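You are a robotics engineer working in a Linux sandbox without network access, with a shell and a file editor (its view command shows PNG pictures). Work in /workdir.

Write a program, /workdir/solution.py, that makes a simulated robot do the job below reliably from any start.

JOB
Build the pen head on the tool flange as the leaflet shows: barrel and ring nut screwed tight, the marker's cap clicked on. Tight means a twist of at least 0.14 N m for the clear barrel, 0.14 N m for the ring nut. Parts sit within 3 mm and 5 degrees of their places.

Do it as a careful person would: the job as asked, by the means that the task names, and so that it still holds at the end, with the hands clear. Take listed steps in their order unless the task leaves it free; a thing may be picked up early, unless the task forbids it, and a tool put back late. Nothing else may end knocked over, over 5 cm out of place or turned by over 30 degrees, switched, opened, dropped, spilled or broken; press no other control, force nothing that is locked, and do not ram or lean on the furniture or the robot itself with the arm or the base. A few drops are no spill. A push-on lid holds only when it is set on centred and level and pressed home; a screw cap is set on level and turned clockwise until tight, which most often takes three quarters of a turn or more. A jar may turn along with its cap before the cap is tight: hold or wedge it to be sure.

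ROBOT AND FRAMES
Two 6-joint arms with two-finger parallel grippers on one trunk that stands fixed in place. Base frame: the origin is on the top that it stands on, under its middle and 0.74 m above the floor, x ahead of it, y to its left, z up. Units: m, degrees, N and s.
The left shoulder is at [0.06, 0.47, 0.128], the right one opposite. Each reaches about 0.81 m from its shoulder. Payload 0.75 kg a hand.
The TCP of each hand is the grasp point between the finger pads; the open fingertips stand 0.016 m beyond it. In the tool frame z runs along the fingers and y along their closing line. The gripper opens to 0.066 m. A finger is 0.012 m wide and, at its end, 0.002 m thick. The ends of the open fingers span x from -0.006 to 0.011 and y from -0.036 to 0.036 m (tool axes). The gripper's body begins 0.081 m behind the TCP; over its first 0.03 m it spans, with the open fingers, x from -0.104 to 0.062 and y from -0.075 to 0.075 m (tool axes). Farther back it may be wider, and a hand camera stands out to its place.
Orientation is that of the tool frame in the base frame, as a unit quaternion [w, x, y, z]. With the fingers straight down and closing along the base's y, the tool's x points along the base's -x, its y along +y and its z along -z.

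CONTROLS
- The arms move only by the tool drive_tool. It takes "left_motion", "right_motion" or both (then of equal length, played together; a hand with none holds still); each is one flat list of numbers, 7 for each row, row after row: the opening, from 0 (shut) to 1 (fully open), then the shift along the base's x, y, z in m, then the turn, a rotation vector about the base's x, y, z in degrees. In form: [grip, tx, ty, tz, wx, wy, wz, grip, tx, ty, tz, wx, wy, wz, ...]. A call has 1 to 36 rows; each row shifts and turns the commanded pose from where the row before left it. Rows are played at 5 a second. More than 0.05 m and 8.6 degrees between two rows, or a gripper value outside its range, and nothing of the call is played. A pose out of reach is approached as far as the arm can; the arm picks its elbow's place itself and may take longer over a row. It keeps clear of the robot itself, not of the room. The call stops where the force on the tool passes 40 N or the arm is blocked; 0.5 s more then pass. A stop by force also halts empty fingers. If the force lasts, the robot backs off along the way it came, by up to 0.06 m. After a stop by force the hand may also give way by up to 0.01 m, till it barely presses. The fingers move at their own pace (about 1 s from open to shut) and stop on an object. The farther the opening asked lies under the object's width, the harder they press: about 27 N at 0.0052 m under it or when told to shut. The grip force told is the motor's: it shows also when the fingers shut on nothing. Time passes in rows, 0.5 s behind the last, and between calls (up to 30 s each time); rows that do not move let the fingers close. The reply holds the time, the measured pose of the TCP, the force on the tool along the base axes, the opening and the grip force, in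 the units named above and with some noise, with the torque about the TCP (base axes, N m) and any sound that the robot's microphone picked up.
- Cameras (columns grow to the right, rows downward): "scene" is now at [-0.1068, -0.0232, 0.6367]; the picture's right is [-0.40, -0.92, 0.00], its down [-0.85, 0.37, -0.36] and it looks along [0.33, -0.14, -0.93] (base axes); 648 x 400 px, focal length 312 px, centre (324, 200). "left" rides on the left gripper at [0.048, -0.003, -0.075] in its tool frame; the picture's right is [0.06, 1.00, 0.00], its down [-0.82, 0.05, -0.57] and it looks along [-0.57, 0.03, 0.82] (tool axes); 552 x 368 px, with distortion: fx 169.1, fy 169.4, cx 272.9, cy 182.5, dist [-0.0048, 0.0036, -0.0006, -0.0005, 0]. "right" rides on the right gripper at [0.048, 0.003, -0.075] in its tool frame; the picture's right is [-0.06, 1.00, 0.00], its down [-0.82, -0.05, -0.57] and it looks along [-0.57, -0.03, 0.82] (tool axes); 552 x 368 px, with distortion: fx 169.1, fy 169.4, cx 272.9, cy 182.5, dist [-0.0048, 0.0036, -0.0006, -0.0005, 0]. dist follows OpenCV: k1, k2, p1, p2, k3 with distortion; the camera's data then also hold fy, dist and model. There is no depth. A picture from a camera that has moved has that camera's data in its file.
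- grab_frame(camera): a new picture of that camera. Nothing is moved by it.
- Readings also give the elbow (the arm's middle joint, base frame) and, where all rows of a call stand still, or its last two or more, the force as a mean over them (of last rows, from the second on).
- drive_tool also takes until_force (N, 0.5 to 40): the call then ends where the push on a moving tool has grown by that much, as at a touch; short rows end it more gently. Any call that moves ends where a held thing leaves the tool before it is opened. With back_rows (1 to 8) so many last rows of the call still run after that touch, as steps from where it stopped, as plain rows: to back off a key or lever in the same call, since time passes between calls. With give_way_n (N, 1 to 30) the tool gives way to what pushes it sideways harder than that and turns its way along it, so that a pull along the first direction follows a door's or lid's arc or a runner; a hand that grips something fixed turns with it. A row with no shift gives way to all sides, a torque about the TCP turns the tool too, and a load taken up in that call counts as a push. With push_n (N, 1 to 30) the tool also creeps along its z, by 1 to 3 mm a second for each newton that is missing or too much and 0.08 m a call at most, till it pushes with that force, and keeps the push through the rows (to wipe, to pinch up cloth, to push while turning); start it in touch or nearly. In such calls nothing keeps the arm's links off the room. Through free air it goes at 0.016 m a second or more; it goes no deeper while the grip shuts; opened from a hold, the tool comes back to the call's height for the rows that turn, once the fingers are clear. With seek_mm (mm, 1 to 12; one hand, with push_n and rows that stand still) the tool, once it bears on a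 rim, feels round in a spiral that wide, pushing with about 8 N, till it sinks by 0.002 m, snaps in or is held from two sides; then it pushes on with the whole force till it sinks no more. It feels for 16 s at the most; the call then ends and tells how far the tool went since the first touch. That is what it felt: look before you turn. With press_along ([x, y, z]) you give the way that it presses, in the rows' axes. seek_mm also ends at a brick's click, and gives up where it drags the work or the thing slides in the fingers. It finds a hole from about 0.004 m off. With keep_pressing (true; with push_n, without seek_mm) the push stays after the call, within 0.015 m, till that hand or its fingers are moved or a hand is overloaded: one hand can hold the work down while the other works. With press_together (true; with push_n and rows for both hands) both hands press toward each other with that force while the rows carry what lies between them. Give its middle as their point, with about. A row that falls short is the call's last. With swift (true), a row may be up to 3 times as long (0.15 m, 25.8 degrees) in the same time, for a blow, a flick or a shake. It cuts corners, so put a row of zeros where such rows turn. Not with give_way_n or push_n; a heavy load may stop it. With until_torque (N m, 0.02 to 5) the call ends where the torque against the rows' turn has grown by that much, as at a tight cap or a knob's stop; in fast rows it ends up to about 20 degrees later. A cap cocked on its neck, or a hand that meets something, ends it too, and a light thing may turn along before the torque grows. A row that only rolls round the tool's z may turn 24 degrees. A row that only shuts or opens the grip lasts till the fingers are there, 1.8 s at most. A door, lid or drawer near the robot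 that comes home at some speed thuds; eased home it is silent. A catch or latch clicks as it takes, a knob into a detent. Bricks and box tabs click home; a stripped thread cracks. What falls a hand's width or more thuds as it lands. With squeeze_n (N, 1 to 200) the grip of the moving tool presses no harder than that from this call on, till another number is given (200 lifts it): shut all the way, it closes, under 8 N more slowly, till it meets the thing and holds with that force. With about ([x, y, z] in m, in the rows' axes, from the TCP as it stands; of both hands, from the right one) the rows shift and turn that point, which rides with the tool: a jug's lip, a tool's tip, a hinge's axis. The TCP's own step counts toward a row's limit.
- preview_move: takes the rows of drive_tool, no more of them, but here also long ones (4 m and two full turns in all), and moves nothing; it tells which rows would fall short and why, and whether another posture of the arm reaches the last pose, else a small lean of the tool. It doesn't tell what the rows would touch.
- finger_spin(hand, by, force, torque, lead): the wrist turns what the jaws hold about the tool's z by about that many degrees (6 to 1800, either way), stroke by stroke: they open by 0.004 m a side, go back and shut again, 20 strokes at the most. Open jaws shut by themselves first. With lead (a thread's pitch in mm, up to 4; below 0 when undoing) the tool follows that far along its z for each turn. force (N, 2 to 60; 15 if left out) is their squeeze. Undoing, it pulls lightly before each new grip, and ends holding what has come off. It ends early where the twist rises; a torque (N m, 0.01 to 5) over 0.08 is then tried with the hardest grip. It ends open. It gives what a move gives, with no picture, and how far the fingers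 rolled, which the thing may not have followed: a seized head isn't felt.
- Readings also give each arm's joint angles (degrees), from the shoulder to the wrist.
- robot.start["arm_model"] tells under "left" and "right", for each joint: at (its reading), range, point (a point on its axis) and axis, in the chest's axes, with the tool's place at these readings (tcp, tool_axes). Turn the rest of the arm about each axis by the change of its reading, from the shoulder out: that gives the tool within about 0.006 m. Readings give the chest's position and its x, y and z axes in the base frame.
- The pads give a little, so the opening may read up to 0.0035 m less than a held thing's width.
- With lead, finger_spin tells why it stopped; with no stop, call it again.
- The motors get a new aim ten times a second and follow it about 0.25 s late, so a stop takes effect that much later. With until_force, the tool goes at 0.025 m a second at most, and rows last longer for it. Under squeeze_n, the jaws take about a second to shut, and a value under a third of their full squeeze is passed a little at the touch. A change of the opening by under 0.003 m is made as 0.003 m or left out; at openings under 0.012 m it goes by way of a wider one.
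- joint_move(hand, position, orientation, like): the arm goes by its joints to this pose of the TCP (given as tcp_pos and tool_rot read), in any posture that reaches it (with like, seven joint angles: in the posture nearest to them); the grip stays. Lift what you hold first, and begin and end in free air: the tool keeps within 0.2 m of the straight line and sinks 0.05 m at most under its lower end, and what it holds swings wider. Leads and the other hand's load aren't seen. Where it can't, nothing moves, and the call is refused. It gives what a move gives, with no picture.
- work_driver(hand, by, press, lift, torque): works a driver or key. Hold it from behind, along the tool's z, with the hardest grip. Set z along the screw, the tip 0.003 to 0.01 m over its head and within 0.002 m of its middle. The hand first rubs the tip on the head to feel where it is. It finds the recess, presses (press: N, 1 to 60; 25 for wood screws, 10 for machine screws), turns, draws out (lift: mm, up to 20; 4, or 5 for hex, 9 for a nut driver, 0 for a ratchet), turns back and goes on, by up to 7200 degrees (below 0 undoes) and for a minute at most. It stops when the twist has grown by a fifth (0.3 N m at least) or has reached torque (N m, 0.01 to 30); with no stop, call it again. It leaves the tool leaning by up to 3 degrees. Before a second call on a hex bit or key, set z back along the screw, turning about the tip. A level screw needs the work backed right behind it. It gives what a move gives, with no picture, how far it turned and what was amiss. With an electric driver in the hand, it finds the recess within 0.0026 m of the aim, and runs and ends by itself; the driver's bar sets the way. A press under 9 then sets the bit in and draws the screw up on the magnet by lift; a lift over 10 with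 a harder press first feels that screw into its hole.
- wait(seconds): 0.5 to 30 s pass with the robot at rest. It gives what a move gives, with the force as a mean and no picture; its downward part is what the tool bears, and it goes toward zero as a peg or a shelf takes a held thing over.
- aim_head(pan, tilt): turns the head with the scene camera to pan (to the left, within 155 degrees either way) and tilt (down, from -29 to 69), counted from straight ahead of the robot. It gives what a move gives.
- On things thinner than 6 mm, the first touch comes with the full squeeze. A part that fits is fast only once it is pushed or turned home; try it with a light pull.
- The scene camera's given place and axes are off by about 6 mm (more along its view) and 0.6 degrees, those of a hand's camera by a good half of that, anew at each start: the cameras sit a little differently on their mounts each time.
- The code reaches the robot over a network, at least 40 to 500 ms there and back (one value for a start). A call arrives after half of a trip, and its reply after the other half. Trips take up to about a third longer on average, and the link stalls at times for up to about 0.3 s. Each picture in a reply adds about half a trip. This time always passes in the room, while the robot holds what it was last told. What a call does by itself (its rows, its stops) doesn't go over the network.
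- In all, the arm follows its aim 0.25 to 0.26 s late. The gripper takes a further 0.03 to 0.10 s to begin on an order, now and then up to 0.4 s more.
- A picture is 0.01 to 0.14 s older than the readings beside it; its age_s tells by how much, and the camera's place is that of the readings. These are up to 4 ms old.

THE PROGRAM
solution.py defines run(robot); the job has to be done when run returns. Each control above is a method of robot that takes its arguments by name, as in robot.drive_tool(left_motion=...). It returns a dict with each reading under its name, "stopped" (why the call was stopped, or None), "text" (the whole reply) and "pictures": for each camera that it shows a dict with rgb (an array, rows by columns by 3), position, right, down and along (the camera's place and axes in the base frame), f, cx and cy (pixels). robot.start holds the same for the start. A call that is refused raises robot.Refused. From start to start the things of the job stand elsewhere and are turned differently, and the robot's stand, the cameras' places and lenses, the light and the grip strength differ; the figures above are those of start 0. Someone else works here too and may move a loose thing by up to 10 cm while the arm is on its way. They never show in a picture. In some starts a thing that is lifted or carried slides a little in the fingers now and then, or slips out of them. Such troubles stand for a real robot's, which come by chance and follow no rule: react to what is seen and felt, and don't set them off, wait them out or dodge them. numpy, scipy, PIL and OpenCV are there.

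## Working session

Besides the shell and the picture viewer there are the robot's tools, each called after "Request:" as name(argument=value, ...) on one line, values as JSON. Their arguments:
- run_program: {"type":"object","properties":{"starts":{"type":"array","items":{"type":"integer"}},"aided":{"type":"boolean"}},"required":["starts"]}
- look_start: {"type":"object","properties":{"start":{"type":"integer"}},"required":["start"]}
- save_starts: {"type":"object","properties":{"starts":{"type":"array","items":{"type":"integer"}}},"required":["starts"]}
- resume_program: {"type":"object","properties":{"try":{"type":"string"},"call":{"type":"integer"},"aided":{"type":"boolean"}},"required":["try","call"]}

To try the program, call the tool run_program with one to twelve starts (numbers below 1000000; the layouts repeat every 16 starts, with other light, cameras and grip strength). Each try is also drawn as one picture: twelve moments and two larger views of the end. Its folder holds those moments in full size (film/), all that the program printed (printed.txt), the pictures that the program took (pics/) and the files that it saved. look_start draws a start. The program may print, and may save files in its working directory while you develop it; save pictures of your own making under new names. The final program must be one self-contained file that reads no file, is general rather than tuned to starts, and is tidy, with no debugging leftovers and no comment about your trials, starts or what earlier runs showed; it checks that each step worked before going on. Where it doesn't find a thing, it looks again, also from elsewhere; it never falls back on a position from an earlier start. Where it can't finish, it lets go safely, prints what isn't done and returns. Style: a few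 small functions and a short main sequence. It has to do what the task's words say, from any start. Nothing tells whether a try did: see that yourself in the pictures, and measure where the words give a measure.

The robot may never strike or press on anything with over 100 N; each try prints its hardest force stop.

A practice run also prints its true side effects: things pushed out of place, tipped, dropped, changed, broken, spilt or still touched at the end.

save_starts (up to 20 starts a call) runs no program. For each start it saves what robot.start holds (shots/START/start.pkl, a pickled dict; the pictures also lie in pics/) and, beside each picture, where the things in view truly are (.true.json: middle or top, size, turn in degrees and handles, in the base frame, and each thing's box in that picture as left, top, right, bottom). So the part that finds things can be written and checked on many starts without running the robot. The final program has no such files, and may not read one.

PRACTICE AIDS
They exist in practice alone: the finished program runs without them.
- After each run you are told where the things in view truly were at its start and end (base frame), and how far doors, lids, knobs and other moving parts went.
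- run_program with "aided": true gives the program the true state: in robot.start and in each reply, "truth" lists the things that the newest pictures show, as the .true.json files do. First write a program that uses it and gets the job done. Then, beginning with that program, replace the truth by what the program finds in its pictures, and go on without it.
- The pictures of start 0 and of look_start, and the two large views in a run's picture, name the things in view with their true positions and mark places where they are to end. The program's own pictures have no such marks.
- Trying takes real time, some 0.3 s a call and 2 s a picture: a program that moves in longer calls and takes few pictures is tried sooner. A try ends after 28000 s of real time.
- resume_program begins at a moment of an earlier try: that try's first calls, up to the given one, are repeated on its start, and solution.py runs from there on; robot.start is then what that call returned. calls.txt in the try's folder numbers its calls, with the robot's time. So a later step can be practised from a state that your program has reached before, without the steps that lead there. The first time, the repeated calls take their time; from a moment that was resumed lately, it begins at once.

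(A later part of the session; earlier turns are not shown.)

View /workdir/tmp/a.png

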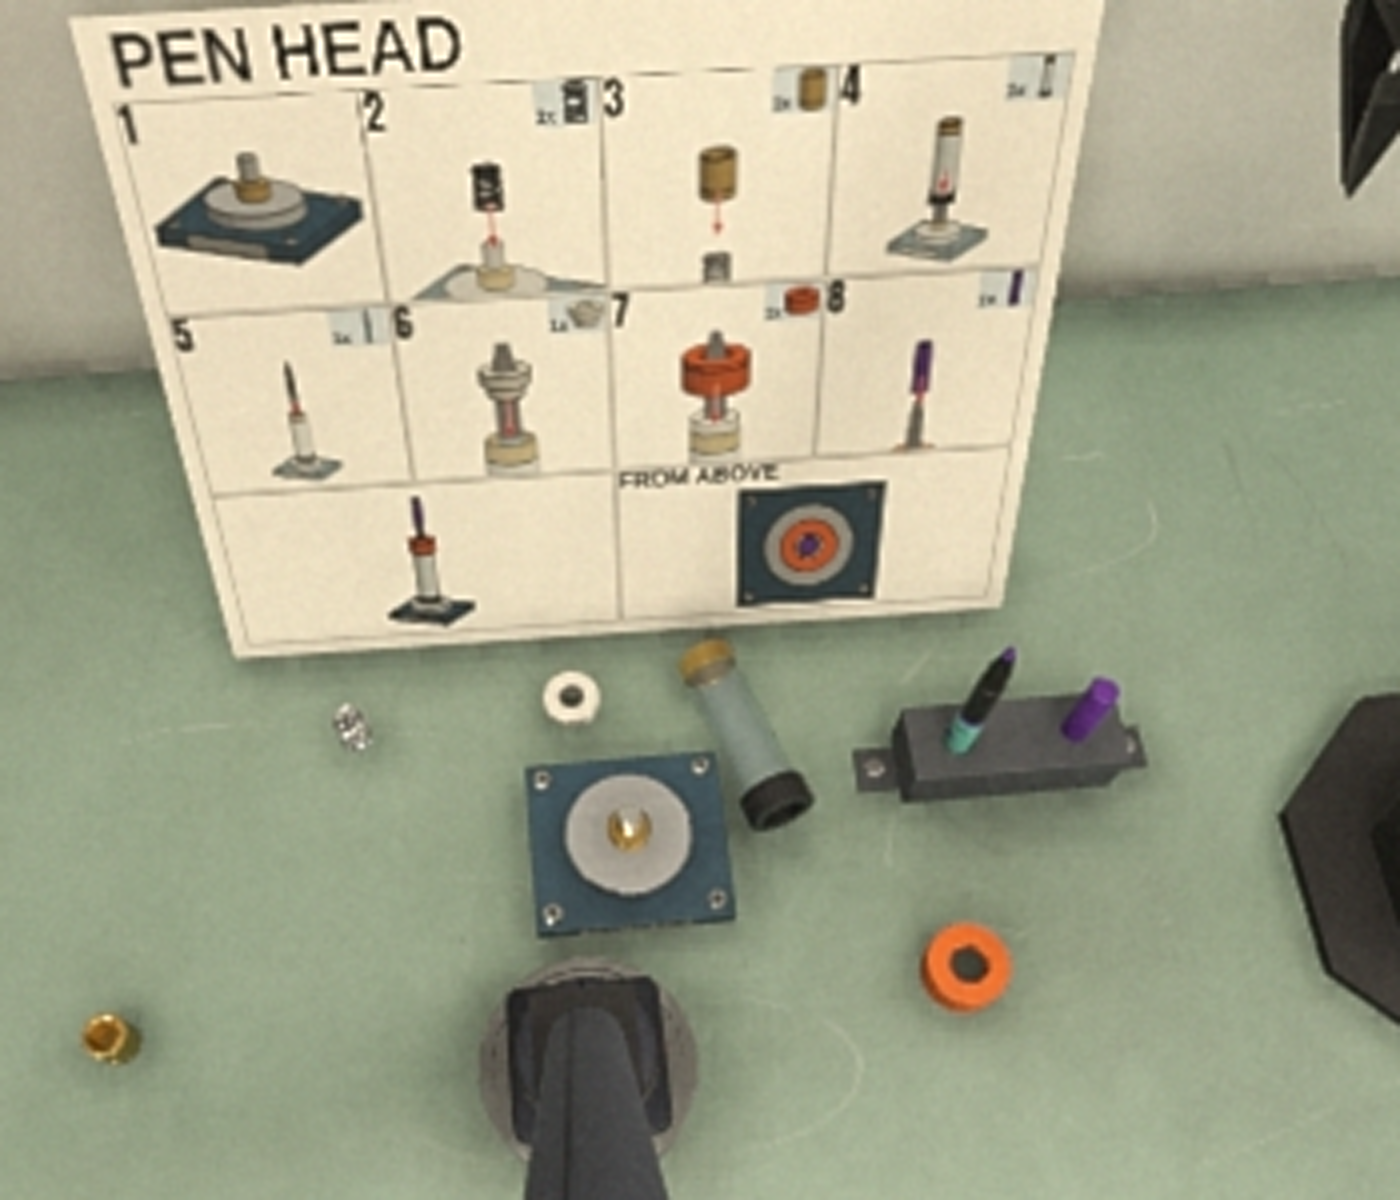

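View /workdir/tmp/b.png

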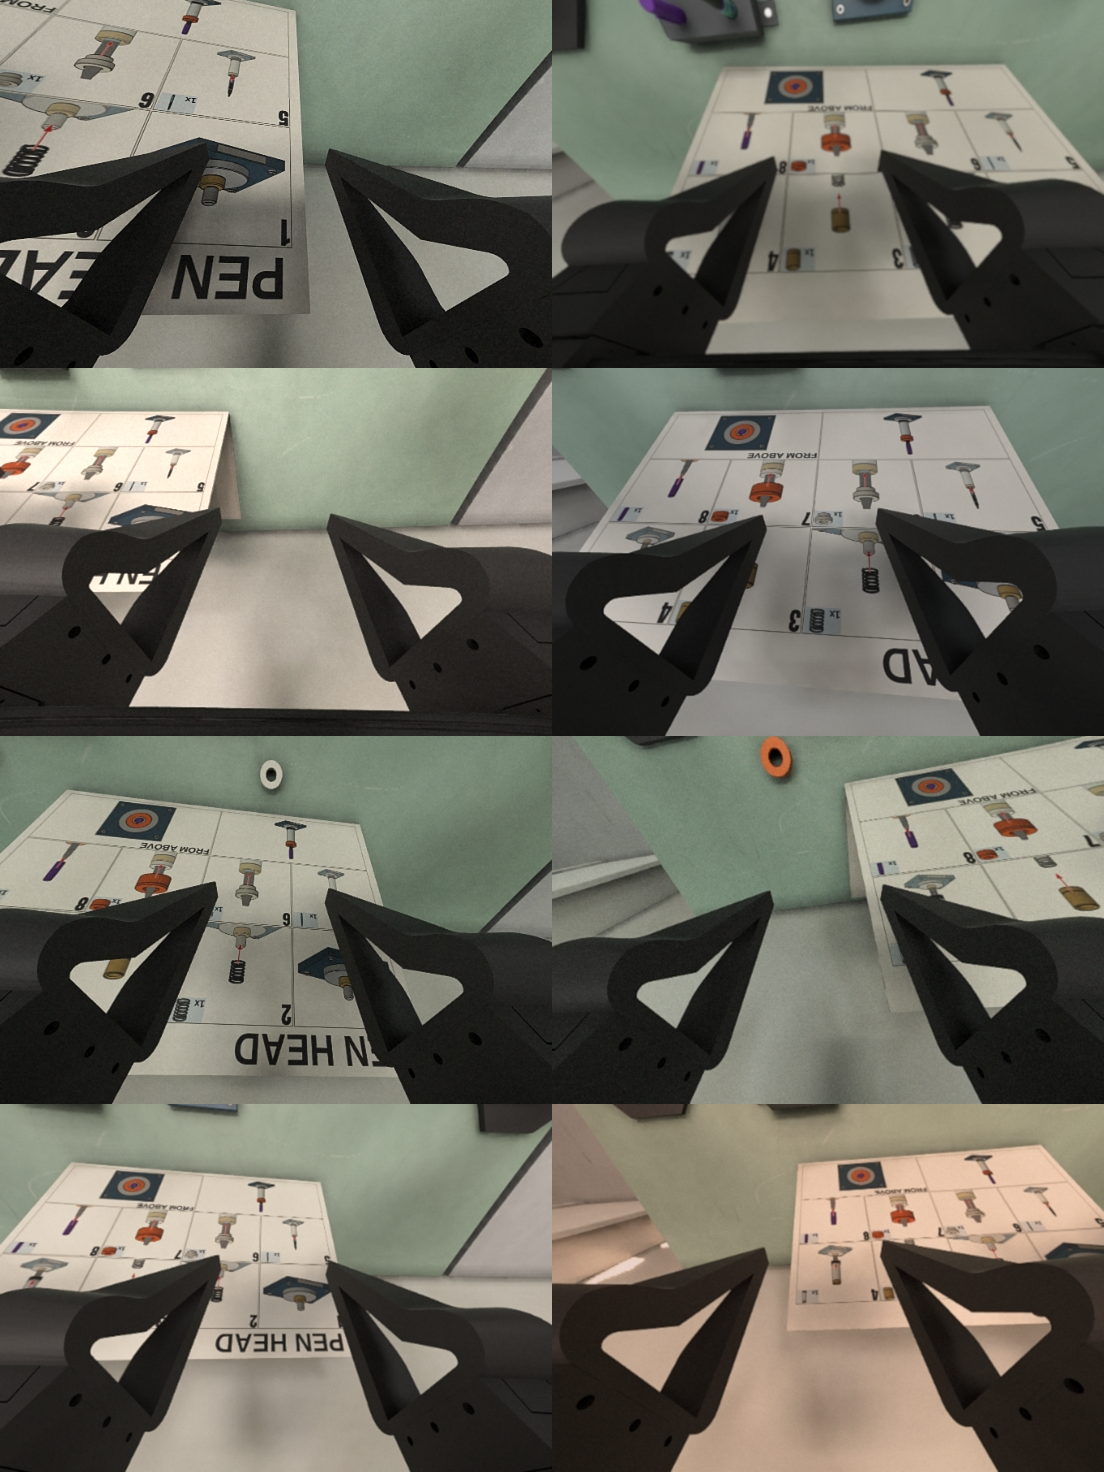

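```bash
cd /workdir; cat > solution.py <<'E'
import numpy as np, pickle, os, sys, time
from scipy.spatial.transform import Rotation as Rot

def quat(q): return Rot.from_quat([q[1],q[2],q[3],q[0]])
def down(yaw, pitch=0):
    # tool x points along heading yaw
    c,s=np.cos(np.radians(yaw)),np.sin(np.radians(yaw))
    R=Rot.from_matrix(np.array([[c,s,0],[s,-c,0],[0,0,-1]]).T)
    return R*Rot.from_euler('y',pitch,degrees=True)

def run(robot):
    print(os.getcwd(), os.listdir('.'), os.path.exists('/workdir/shots'), sys.version, os.cpu_count())
    print([a for a in dir(robot) if not a.startswith('_')])
    log=[]
    cmd={h:(np.array(robot.start[h+'_tcp_pos']),quat(robot.start[h+'_tool_rot'])) for h in ('left','right')}
    def go(h,p,R,g=1,**kw):
        p0,R0=cmd[h]; d=np.array(p)-p0; w=(R*R0.inv()).as_rotvec(degrees=True)
        n=int(max(1,np.ceil(np.linalg.norm(d)/0.03),np.ceil(np.linalg.norm(w)/8)))
        rows=[g,*(d/n),*(w/n)]*n+[g,0,0,0,0,0,0]*2
        rows=[float(x) for x in rows]
        pv=robot.preview_move(**{h+'_motion':rows}); print('PREVIEW',pv['text'])
        t=time.time()
        r=robot.drive_tool(**{h+'_motion':rows},**kw)
        cmd[h]=(np.array(p),R)
        print('GO',h,p,'err',np.round(np.array(r[h+'_tcp_pos'])-p,4),np.round((quat(r[h+'_tool_rot'])*R.inv()).as_rotvec(degrees=True),2),r[h+'_force'],r['stopped'],list(r['pictures']),r['clock'],round(time.time()-t,1),r[h+'_joint angles'])
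        log.append(r)
        return r
    def pic(c):
        t=time.time()
        r=robot.grab_frame(camera=c); log.append(r); print('pic',c,round(time.time()-t,1)); return r
    r=go('right',[0.15,-0.35,0.26],down(180)); print(r['text']); print(r.keys())
    go('right',[0.10,-0.05,0.22],down(-90)); r=pic('right'); print(r['text']); print(r.keys())
    go('right',[0.10,-0.02,0.15],down(-90)); pic('right')
    go('right',[0.10,-0.02,0.09],down(-90)); pic('right')
    go('right',[0.10,-0.02,0.09],down(-135)); pic('right')
    go('right',[0.10,-0.02,0.09],down(180)); pic('right'); pic('scene')
    go('right',[0.10,-0.02,0.20],down(180)); pic('right')
    go('left',[0.10,0.35,0.2],down(90))
    go('left',[0.098,0.143,0.06],down(90)); pic('left')
    go('left',[0.098,0.2,0.07],down(90,-40)); pic('left')
    go('left',[0.0,0.21,0.05],down(90,-40)); pic('left')
    go('left',[0.0,0.174,0.05],down(90)); pic('left'); pic('scene')
    pickle.dump(log,open('log.pkl','wb'))
E
```

```text
(no output)
```

Request:
run_program(starts=[0], aided=true)

```text
start 0: the program ran to its end; ended at 33 s after 36 calls; force stops 0; side effects: none; picture: runs/003_start0/film.png
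truly, at the start (base frame, m): long spring middle [0.098, 0.143, 0.012], turned 157.0 degrees; brass plunger middle [-0.004, 0.174, 0.012], turned -79.0 degrees; purple ink marker middle [0.147, -0.2, 0.068], turned -90.0 degrees; guide bush middle [0.03, -0.221, 0.008], turned 104.0 degrees; clear barrel middle [0.185, -0.08, 0.017], turned -49.0 degrees; ring nut middle [0.013, -0.129, 0.01], turned 75.0 degrees; purple marker cap middle [0.148, -0.26, 0.057], turned -90.0 degrees
truly, at the end (base frame, m): long spring middle [0.098, 0.143, 0.012], turned 157.0 degrees; brass plunger middle [-0.004, 0.174, 0.012], turned -79.0 degrees; purple ink marker middle [0.147, -0.2, 0.068], turned -90.0 degrees; guide bush middle [0.03, -0.221, 0.008], turned 104.0 degrees; clear barrel middle [0.185, -0.08, 0.017], turned -49.0 degrees; ring nut middle [0.013, -0.129, 0.01], turned 75.0 degrees; purple marker cap middle [0.148, -0.26, 0.057], turned -90.0 degrees; leaflet middle [0.342, -0.027, 0.133], turned -91.0 degrees
ht_force', 'right_mean force', 'right_moment', 'right_grip_width', 'right_gripper_force', 'right_joint angles', 'right_elbow', "right joints allow a turn about the tool's z of", 'chest position', 'chest axes', 'head pan, tilt', 'truth', 'pictures'])
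PREVIEW every row is in reach
GO right [0.1, -0.05, 0.22] err [ 0.0016 -0.004  -0.0035] [-0.65 -0.   -0.65] [-0.4, -5.2, -2.4] None [] 6.2 0.9 [84.3, 12.0, 0.0, 76.7, -0.1, 92.0, -5.1]
pic right 0.6
taken
dict_keys(['stopped', 'text', 'taken', 'truth', 'pictures'])
PREVIEW every row is in reach
GO right [0.1, -0.02, 0.15] err [ 0.0032 -0.0028  0.0006] [ 0.16 -0.   -0.49] [0.2, -0.4, 1.8] None [] 8.3 0.4 [84.5, 18.5, 0.0, 79.8, 0.0, 81.5, -5.1]
pic right 0.5
PREVIEW every row is in reach
GO right [0.1, -0.02, 0.09] err [ 0.0032 -0.0021  0.0019] [ 0.32 -0.   -0.49] [0.6, 0.4, 2.2] None [] 10.1 0.4 [84.5, 21.3, 0.0, 87.1, 0.0, 71.4, -5.0]
pic right 0.4
PREVIEW every row is in reach
GO right [0.1, -0.02, 0.09] err [ 0.0026 -0.0034 -0.0016] [-0.4  -0.54  0.03] [-0.1, -0.5, 1.0] None [] 12.8 0.5 [84.8, 21.6, 0.0, 87.2, -0.6, 71.5, 39.9]
pic right 0.5
PREVIEW every row is in reach
GO right [0.1, -0.02, 0.09] err [ 0.0023 -0.0041 -0.0026] [-1.03 -0.8   0.  ] [0.0, -2.3, 1.2] None [] 15.4 0.5 [85.0, 21.9, 0.0, 87.0, -0.9, 72.0, 85.2]
pic right 0.4
pic scene 0.4
PREVIEW every row is in reach
GO right [0.1, -0.02, 0.2] err [ 0.0016 -0.0038 -0.013 ] [-2.29 -0.69 -0.23] [-0.2, 0.6, -3.2] None [] 17.9 0.4 [85.1, 19.4, 0.0, 71.5, -0.9, 91.3, 85.2]
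pic right 0.4
PREVIEW every row is in reach
GO left [0.1, 0.35, 0.2] err [0.0021 0.0008 0.0032] [-0.65  0.32  0.  ] [0.7, 0.4, 2.4] None [] 21.8 0.7 [69.8, -46.0, 0.0, 131.5, 0.5, 94.0, -20.2]
PREVIEW every row is in reach
GO left [0.098, 0.143, 0.06] err [ 0.0038  0.0082 -0.002 ] [0.41 0.41 0.  ] [0.6, 3.9, 0.9] None [] 24.8 0.6 [82.4, 2.8, 0.0, 121.1, 0.4, 56.6, -7.9]
pic left 0.5
PREVIEW every row is in reach
GO left [0.098, 0.2, 0.07] err [-0.0004 -0.0005 -0.0001] [-0.2   0.55 -0.37] [-0.2, -4.2, -0.1] None [] 27.4 0.5 [74.2, -25.3, 0.0, 157.7, 51.6, 13.8, -63.0]
pic left 0.6
PREVIEW every row is in reach
GO left [0.0, 0.21, 0.05] err [ 0.003  -0.0003  0.003 ] [-0.61 -0.1  -0.05] [0.9, -1.3, 2.0] None [] 30.2 0.5 [113.7, -22.0, 0.0, 160.3, -77.0, 15.7, 94.8]
pic left 0.4
PREVIEW every row is in reach
GO left [0.0, 0.174, 0.05] err [ 0.0005  0.0057 -0.0012] [ 0.16  0.   -0.16] [0.0, 3.6, -0.2] None [] 32.7 0.5 [101.6, -0.5, 0.0, 127.4, 0.1, 53.4, 11.3]
pic left 0.5
pic scene 0.4
```

```bash
cd /workdir/runs/003_start0; ls . pics film; head -c 5000 printed.txt; head -20 calls.txt; cat > /workdir/tmp/mont.py <<'E'
import sys, cv2, numpy as np
def mont(files,out,cols=2,scale=1):
    ims=[cv2.imread(f) if isinstance(f,str) else f for f in files]
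    H=max(i.shape[0] for i in ims); W=max(i.shape[1] for i in ims)
    res=[]
    for f,i in zip(files,ims):
        c=np.zeros((H,W,3),np.uint8); c[:i.shape[0],:i.shape[1]]=i
        if isinstance(f,str): cv2.putText(c,f.split('/')[-1],(3,14),0,0.5,(0,255,255),1)
        res.append(c)
    while len(res)%cols: res.append(np.zeros((H,W,3),np.uint8))
    m=np.vstack([np.hstack(res[k:k+cols]) for k in range(0,len(res),cols)])
    if scale!=1: m=cv2.resize(m,None,fx=scale,fy=scale,interpolation=cv2.INTER_CUBIC if scale>1 else cv2.INTER_AREA)
    cv2.imwrite(out,m)
if __name__=='__main__': mont(sys.argv[3:],'/workdir/tmp/m.png',int(sys.argv[1]),float(sys.argv[2]))
E
python3 /workdir/tmp/mont.py 3 1 pics/*.png
```

```text
.:
calls.txt
film
film.png
log.pkl
pics
printed.txt
solution.py

film:
00_0s.png
01_6s.png
02_6s.png
03_13s.png
04_16s.png
05_22s.png
06_22s.png
07_27s.png
08_33s.png
09_33s.png
10_33s.png
11_33s.png

pics:
000_left.json
000_left.png
000_right.json
000_right.png
000_scene.json
000_scene.png
006_right.json
006_right.png
009_right.json
009_right.png
012_right.json
012_right.png
016_right.json
016_right.png
019_right.json
019_right.png
020_scene.json
020_scene.png
023_right.json
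023_right.png
029_left.json
029_left.png
033_left.json
033_left.png
036_left.json
036_left.png
040_left.json
040_left.png
041_scene.json
041_scene.png
/workdir/runs/003_start0 ['.link', 'solution.py', 'printed.txt', 'pics'] True 3.13.15 (main, Aug  5 2026, 12:25:43) [GCC 15.3.0] 2
['Refused', 'start']
PREVIEW every row is in reach
GO right [0.15, -0.35, 0.26] err [-0.0004  0.0009  0.0009] [-0.34 -0.34  0.11] [1.4, 1.3, 2.2] None [] 2.6 0.6 [54.1, -39.0, 0.0, 117.1, -0.5, 102.1, 53.8]
clock: 2.6
left_tcp_pos: [0.2993, 0.4696, 0.247]
left_tool_rot: [-0.007, -0.002, 1.0, 0.001]
left_force: [1.4, 0.4, 1.8]
left_mean force: [1.75, 0.32, 1.1]
left_moment: [-0.02, 0.05, -0.04]
left_grip_width: 0.066
left_gripper_force: 0.0
left_joint angles: [0.1, -22.0, 0.0, 108.5, -0.1, 94.4, 0.3]
left_elbow: [0.0032, 0.4699, 0.428]
right_tcp_pos: [0.1496, -0.3491, 0.2609]
right_tool_rot: [0.003, -0.001, 1.0, -0.003]
right_force: [1.4, 1.3, 2.2]
right_mean force: [1.51, 1.15, 2.21]
right_moment: [-0.03, 0.06, 0.08]
right_grip_width: 0.066
right_gripper_force: 0.1
right_joint angles: [54.1, -39.0, 0.0, 117.1, -0.5, 102.1, 53.8]
right_elbow: [-0.024, -0.5859, 0.399]
right joints allow a turn about the tool's z of: [120.0, -230.0]
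chest position: [0.0, 0.0001, 0.1278]
chest axes: [[1.0, 0.0, 0.0], [0.0, 1.0, 0.0], [0.0, 0.0, 1.0]]
head pan, tilt: [-23.5, 68.8]
dict_keys(['stopped', 'text', 'clock', 'left_tcp_pos', 'left_tool_rot', 'left_force', 'left_mean force', 'left_moment', 'left_grip_width', 'left_gripper_force', 'left_joint angles', 'left_elbow', 'right_tcp_pos', 'right_tool_rot', 'right_force', 'right_mean force', 'right_moment', 'right_grip_width', 'right_gripper_force', 'right_joint angles', 'right_elbow', "right joints allow a turn about the tool's z of", 'chest position', 'chest axes', 'head pan, tilt', 'truth', 'pictures'])
PREVIEW every row is in reach
GO right [0.1, -0.05, 0.22] err [ 0.0016 -0.004  -0.0035] [-0.65 -0.   -0.65] [-0.4, -5.2, -2.4] None [] 6.2 0.9 [84.3, 12.0, 0.0, 76.7, -0.1, 92.0, -5.1]
pic right 0.6
taken
dict_keys(['stopped', 'text', 'taken', 'truth', 'pictures'])
PREVIEW every row is in reach
GO right [0.1, -0.02, 0.15] err [ 0.0032 -0.0028  0.0006] [ 0.16 -0.   -0.49] [0.2, -0.4, 1.8] None [] 8.3 0.4 [84.5, 18.5, 0.0, 79.8, 0.0, 81.5, -5.1]
pic right 0.5
PREVIEW every row is in reach
GO right [0.1, -0.02, 0.09] err [ 0.0032 -0.0021  0.0019] [ 0.32 -0.   -0.49] [0.6, 0.4, 2.2] None [] 10.1 0.4 [84.5, 21.3, 0.0, 87.1, 0.0, 71.4, -5.0]
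pic right 0.4
PREVIEW every row is in reach
GO right [0.1, -0.02, 0.09] err [ 0.0026 -0.0034 -0.0016] [-0.4  -0.54  0.03] [-0.1, -0.5, 1.0] None [] 12.8 0.5 [84.8, 21.6, 0.0, 87.2, -0.6, 71.5, 39.9]
pic right 0.5
PREVIEW every row is in reach
GO right [0.1, -0.02, 0.09] err [ 0.0023 -0.0041 -0.0026] [-1.03 -0.8   0.  ] [0.0, -2.3, 1.2] None [] 15.4 0.5 [85.0, 21.9, 0.0, 87.0, -0.9, 72.0, 85.2]
pic right 0.4
pic scene 0.4
PREVIEW every row is in reach
GO right [0.1, -0.02, 0.2] err [ 0.0016 -0.0038 -0.013 ] [-2.29 -0.69 -0.23] [-0.2, 0.6, -3.2] None [] 17.9 0.4 [85.1, 19.4, 0.0, 71.5, -0.9, 91.3, 85.2]
pic right 0.4
PREVIEW every row is in reach
GO left [0.1, 0.35, 0.2] err [0.0021 0.0008 0.0032] [-0.65  0.32  0.  ] [0.7, 0.4, 2.4] None [] 21.8 0.7 [69.8, -46.0, 0.0, 131.5, 0.5, 94.0, -20.2]
PREVIEW every row is in reach
GO left [0.098, 0.143, 0.06] err [ 0.0038  0.0082 -0.002 ] [0.41 0.41 0.  ] [0.6, 3.9, 0.9] None [] 24.8 0.6 [82.4, 2.8, 0.0, 121.1, 0.4, 56.6, -7.9]
pic left 0.5
PREVIEW every row is in reach
GO left [0.098, 0.2, 0.07] err [-0.0004 -0.0005 -0.0001] [-0.2   0.55 -0.37] [-0.2, -4.2, -0.1] None [] 27.4 0.5 [74.2, -25.3, 0.0, 157.7, 51.6, 13.8, -63.0]
pic left 0.6
PREVIEW every row is in reach
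GO left [0.0, 0.21, 0.05] err [ 0.003  -0.0003  0.003 ] [-0.61 -0.1  -0.05] [0.9, -1.3, 2.0] None [] 30.2 0.5 [113.7, -22.0, 0.0, 160.3, -77.0, 15.7, 94.8]
pic left 0.4
PREVIEW every row is in reach
GO left [0.0, 0.174, 0.05] err [ 0.0005  0.0057 -0.0012] [ 0.16  0.   -0.16] [0.0, 3.6, -0.2] None [] 32.7 0.5 [101.6, -0.5, 0.0, 127.4, 0.1, 53.4, 11.3]
pic left 0.5
pic scene 0.4
1 0.1 s preview_move
2 2.6 s drive_tool
3 2.8 s preview_move
4 6.2 s drive_tool
5 6.4 s grab_frame
6 6.6 s preview_move
7 8.3 s drive_tool
8 8.4 s grab_frame
9 8.7 s preview_move
10 10.1 s drive_tool
11 10.3 s grab_frame
12 10.5 s preview_move
13 12.8 s drive_tool
14 12.9 s grab_frame
15 13.2 s preview_move
16 15.4 s drive_tool
17 15.6 s grab_frame
18 15.8 s grab_frame
19 16.0 s preview_move
20 17.9 s drive_tool
```

View /workdir/tmp/m.png

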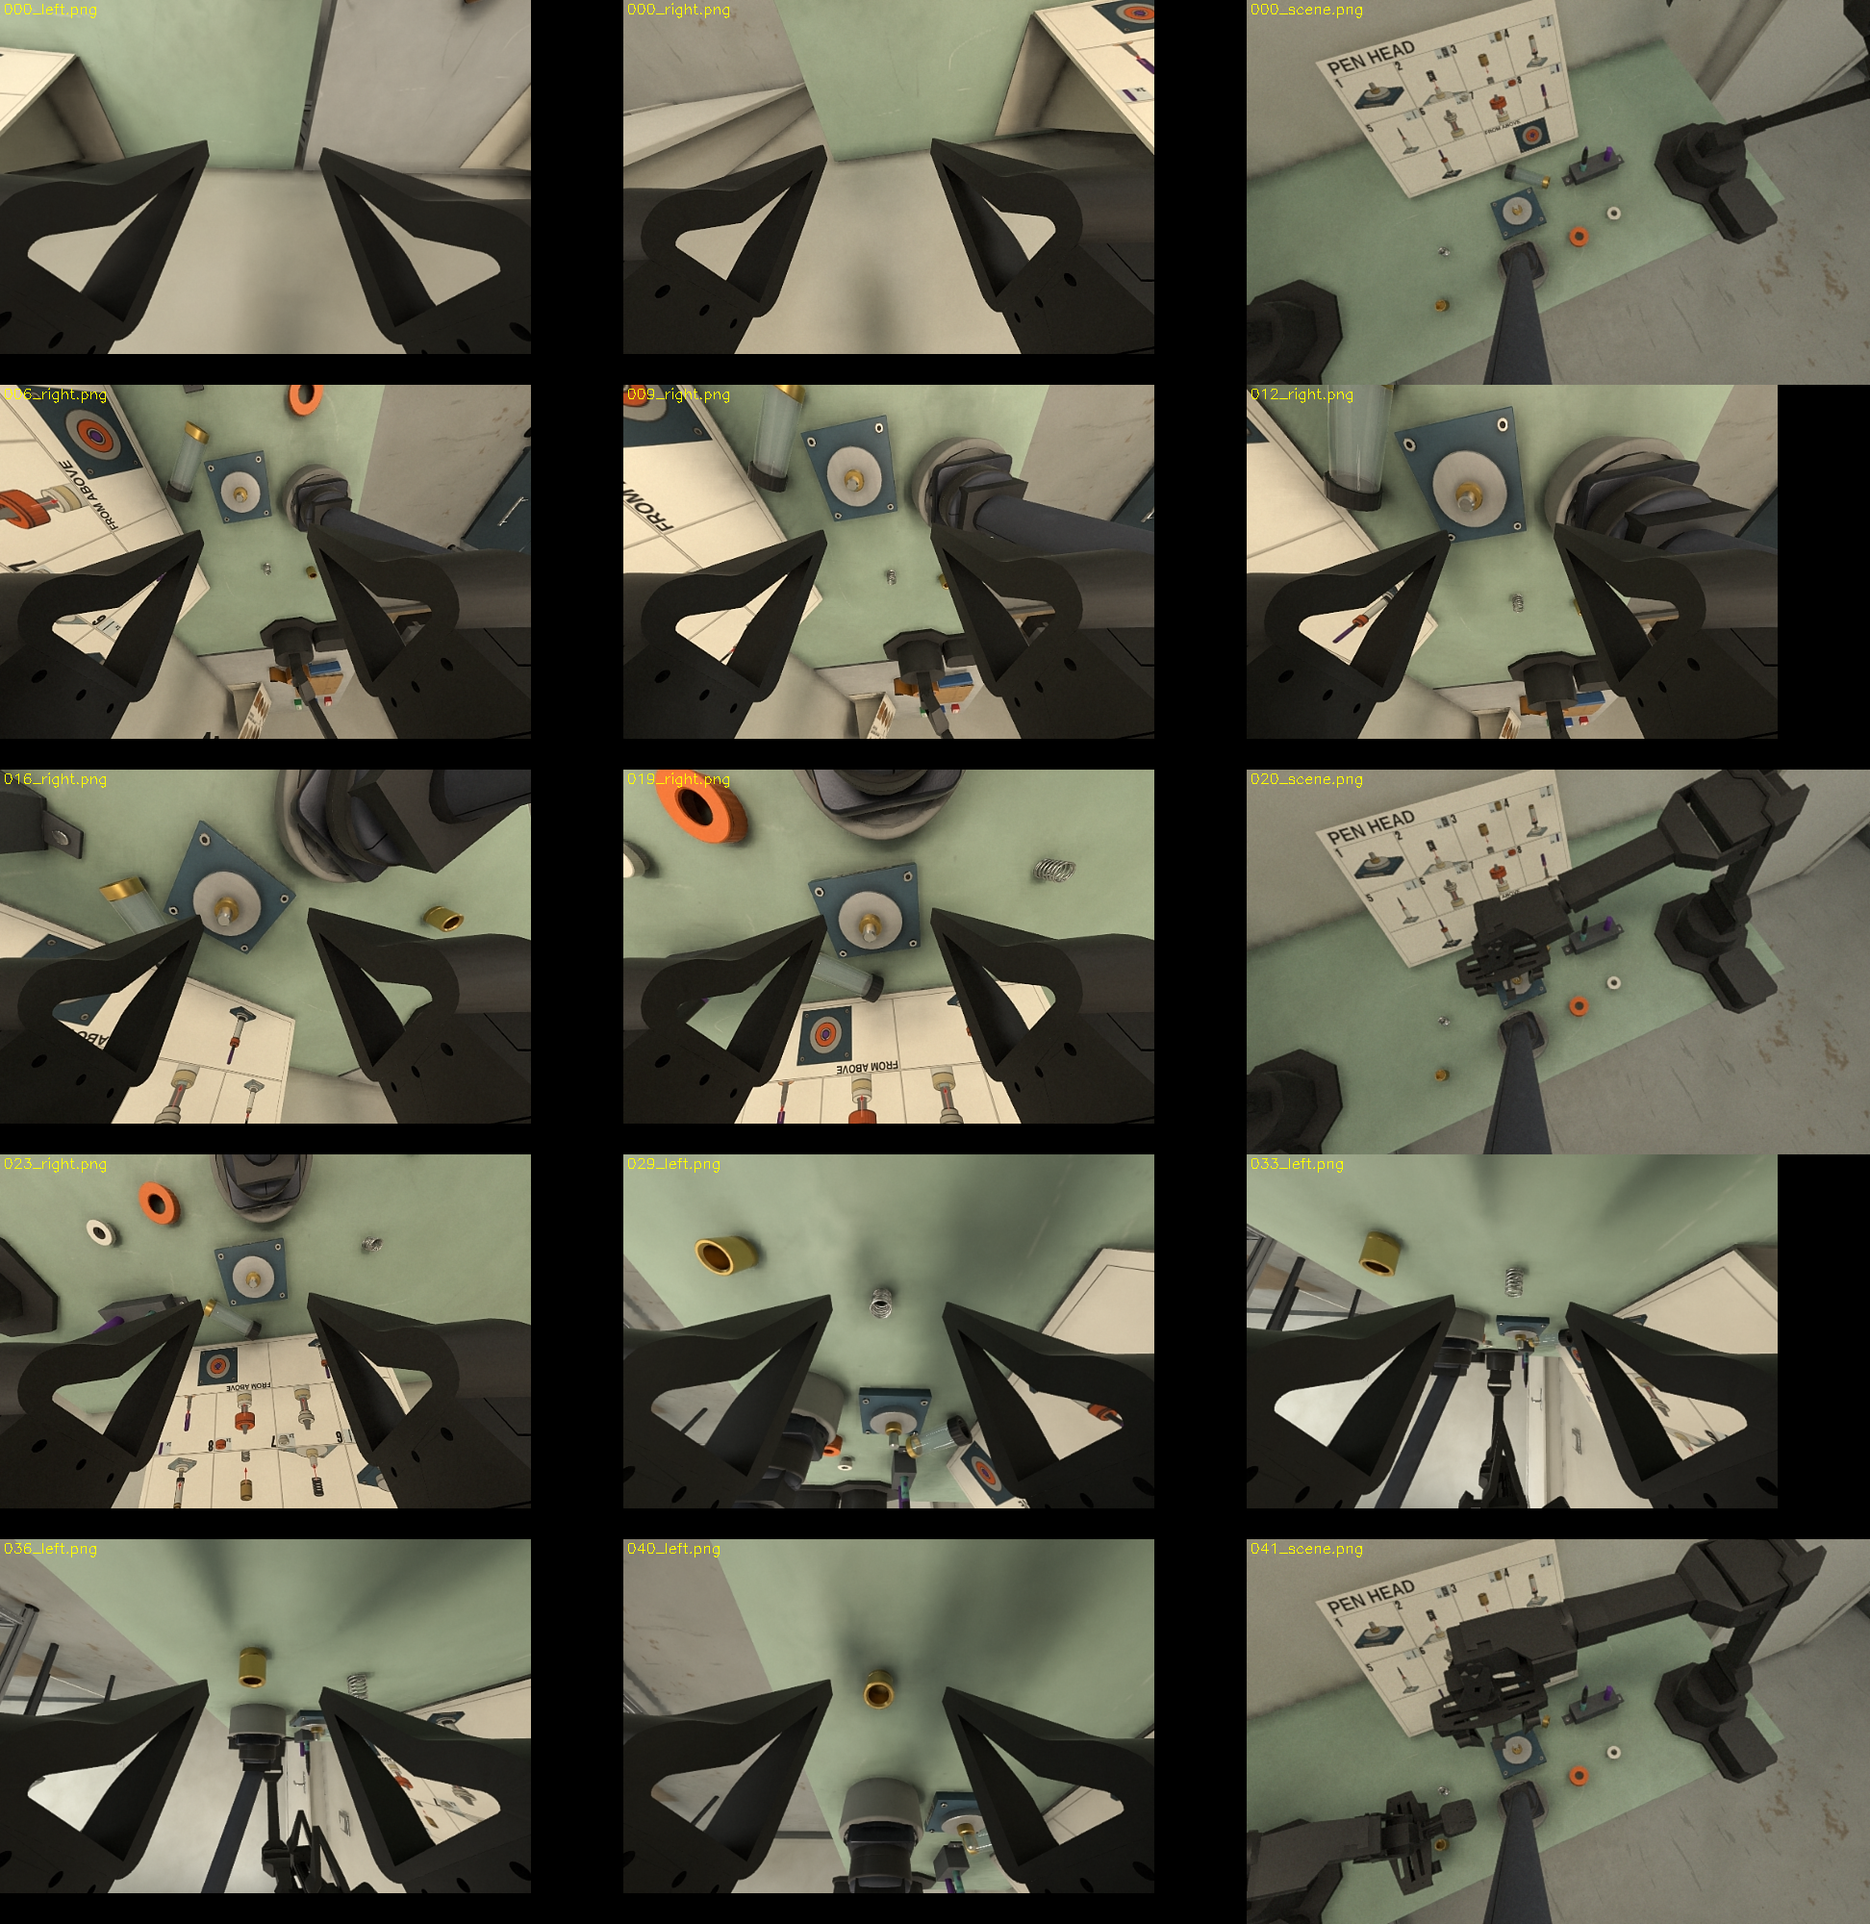

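```bash
cd /workdir; cat > tmp/crop.py <<'E'
import sys, cv2, numpy as np
sys.path.insert(0,'/workdir/tmp')
from mont import mont
def crop(f,cx,cy,h,size=480):
    im=cv2.imread(f) if isinstance(f,str) else f
    s=size/(2*h)
    M=np.array([[s,0,size/2-cx*s],[0,s,size/2-cy*s]])
    return cv2.warpAffine(im,M,(size,size),flags=cv2.INTER_CUBIC)
if __name__=='__main__':
    a=sys.argv[2:]; ims=[]
    for x in a:
        f,cx,cy,h=x.split(','); ims.append(crop(f,float(cx),float(cy),float(h)))
    mont(ims,'/workdir/tmp/m.png',int(sys.argv[1]))
E
P=runs/003_start0/pics; python3 tmp/crop.py 3 $P/012_right.png,228,100,85 $P/029_left.png,280,280,50 $P/029_left.png,108,106,40 $P/033_left.png,280,160,50 $P/036_left.png,262,135,30 $P/019_right.png,80,40,55 shots/2/pics/000_left.png,210,170,60 shots/6/pics/000_right.png,270,125,70 shots/2/pics/000_left.png,70,100,90
```

```text
(no output)
```

View /workdir/tmp/m.png

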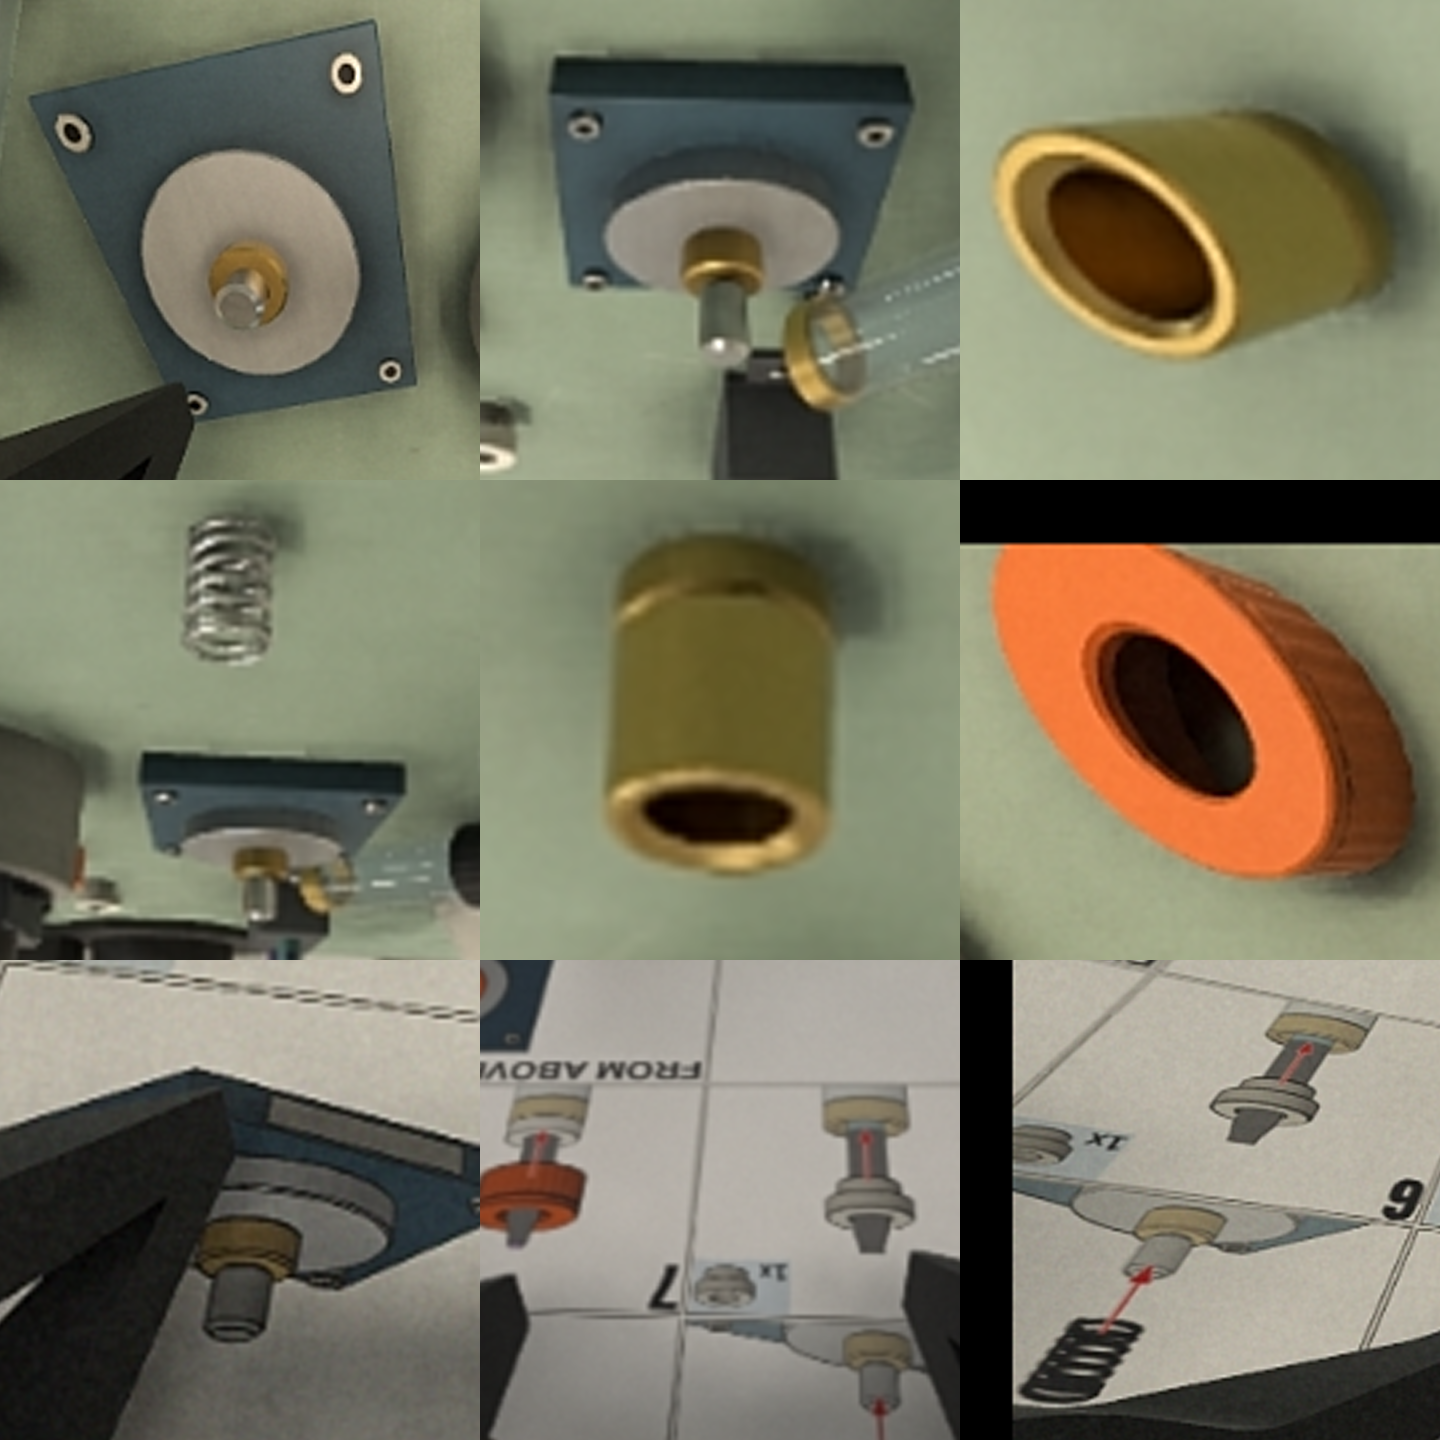

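```bash
cd /workdir; cat > dev0.py <<'E'
import numpy as np, pickle, os, sys, time
from scipy.spatial.transform import Rotation as Rot
np.set_printoptions(suppress=True,linewidth=200)
def quat(q): return Rot.from_quat([q[1],q[2],q[3],q[0]])
def down(yaw, pitch=0):
    c,s=np.cos(np.radians(yaw)),np.sin(np.radians(yaw))
    R=Rot.from_matrix(np.array([[c,s,0],[s,-c,0],[0,0,-1]]).T)
    return R*Rot.from_euler('y',pitch,degrees=True)
class Dev:
    def __init__(s,robot):
        s.robot=robot; s.log=[]; s.last=robot.start
        s.cmd={h:(np.array(robot.start[h+'_tcp_pos']),quat(robot.start[h+'_tool_rot'])) for h in ('left','right')}
        s.g={'left':1,'right':1}
    def go(s,h,p,R=None,g=None,step=0.03,rest=2,quiet=False,**kw):
        p0,R0=s.cmd[h]
        if R is None: R=R0
        if g is not None: s.g[h]=g
        g=s.g[h]
        d=np.array(p)-p0; w=(R*R0.inv()).as_rotvec(degrees=True)
        n=int(max(1,np.ceil(np.linalg.norm(d)/step),np.ceil(np.linalg.norm(w)/8)))
        rows=[g,*(d/n),*(w/n)]*n+[g,0,0,0,0,0,0]*rest
        r=s.robot.drive_tool(**{h+'_motion':[float(x) for x in rows]},**kw)
        s.cmd[h]=(np.array(p,float),R); s.last=r
        if not quiet or r['stopped']: print('GO',h,np.round(p,4),'err',np.round(1000*(np.array(r[h+'_tcp_pos'])-p),1),np.round((quat(r[h+'_tool_rot'])*R.inv()).as_rotvec(degrees=True),1),r[h+'_force'],r['stopped'],r[h+'_joint angles'],r[h+'_grip_width'])
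        s.log.append(dict(kind='go',hand=h,cmd=(np.array(p,float),R.as_matrix()),reply=r))
        return r
    def pic(s,c,tag=''):
        r=s.robot.grab_frame(camera=c); s.log.append(dict(kind='pic',cam=c,tag=tag,pic=r['pictures'][c],truth=r.get('truth'),reply=s.last)); return r
    def save(s): pickle.dump(dict(start=s.robot.start,log=s.log),open('log.pkl','wb'))
E
cat > solution.py <<'E'
import sys; sys.path.insert(0,'/workdir')
from dev0 import *
def run(robot):
    d=Dev(robot)
    for h,s in (('left',1),('right',-1)):
        p=d.cmd[h][0]; d.go(h,[p[0]-0.03,p[1],0.3]); d.go(h,[0.2,s*0.36,0.3])
    d.pic('scene')
    for h,s in (('right',-1),('left',1)):
        d.go(h,[0.11,s*0.1,0.25],down(s*90))
        for z in (0.2,0.14,0.09):
            for yaw in (90,135,180):
                d.go(h,[0.11,0,z],down(s*yaw)); d.pic(h)
        d.go(h,[0.11,0,0.2],down(s*150)); d.pic(h)
        for y,z,pit in ((0.1,0.2,0),(0.15,0.2,-20),(0.15,0.2,-40),(0.1,0.17,-20),(0.05,0.17,0),(0.0,0.17,15)):
            d.go(h,[0.11,s*y,z],down(s*90,pit)); d.pic(h)
        d.go(h,[0.11,0,0.12],down(180)); d.pic(h)
        if h=='right':
          for ax in range(3):
            p=np.array([0.11,0,0.12])
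            for k in [1]*5+[-1]*10+[1]*5:
                p=p.copy(); p[ax]+=k*0.002; d.go(h,p); 
                if ax<3: d.pic(h,'step')
        d.go(h,[0.11,s*0.1,0.25],down(s*90))
        d.go(h,[0.2,s*0.36,0.3],down(180))
    d.save()
E
```

```text
(no output)
```

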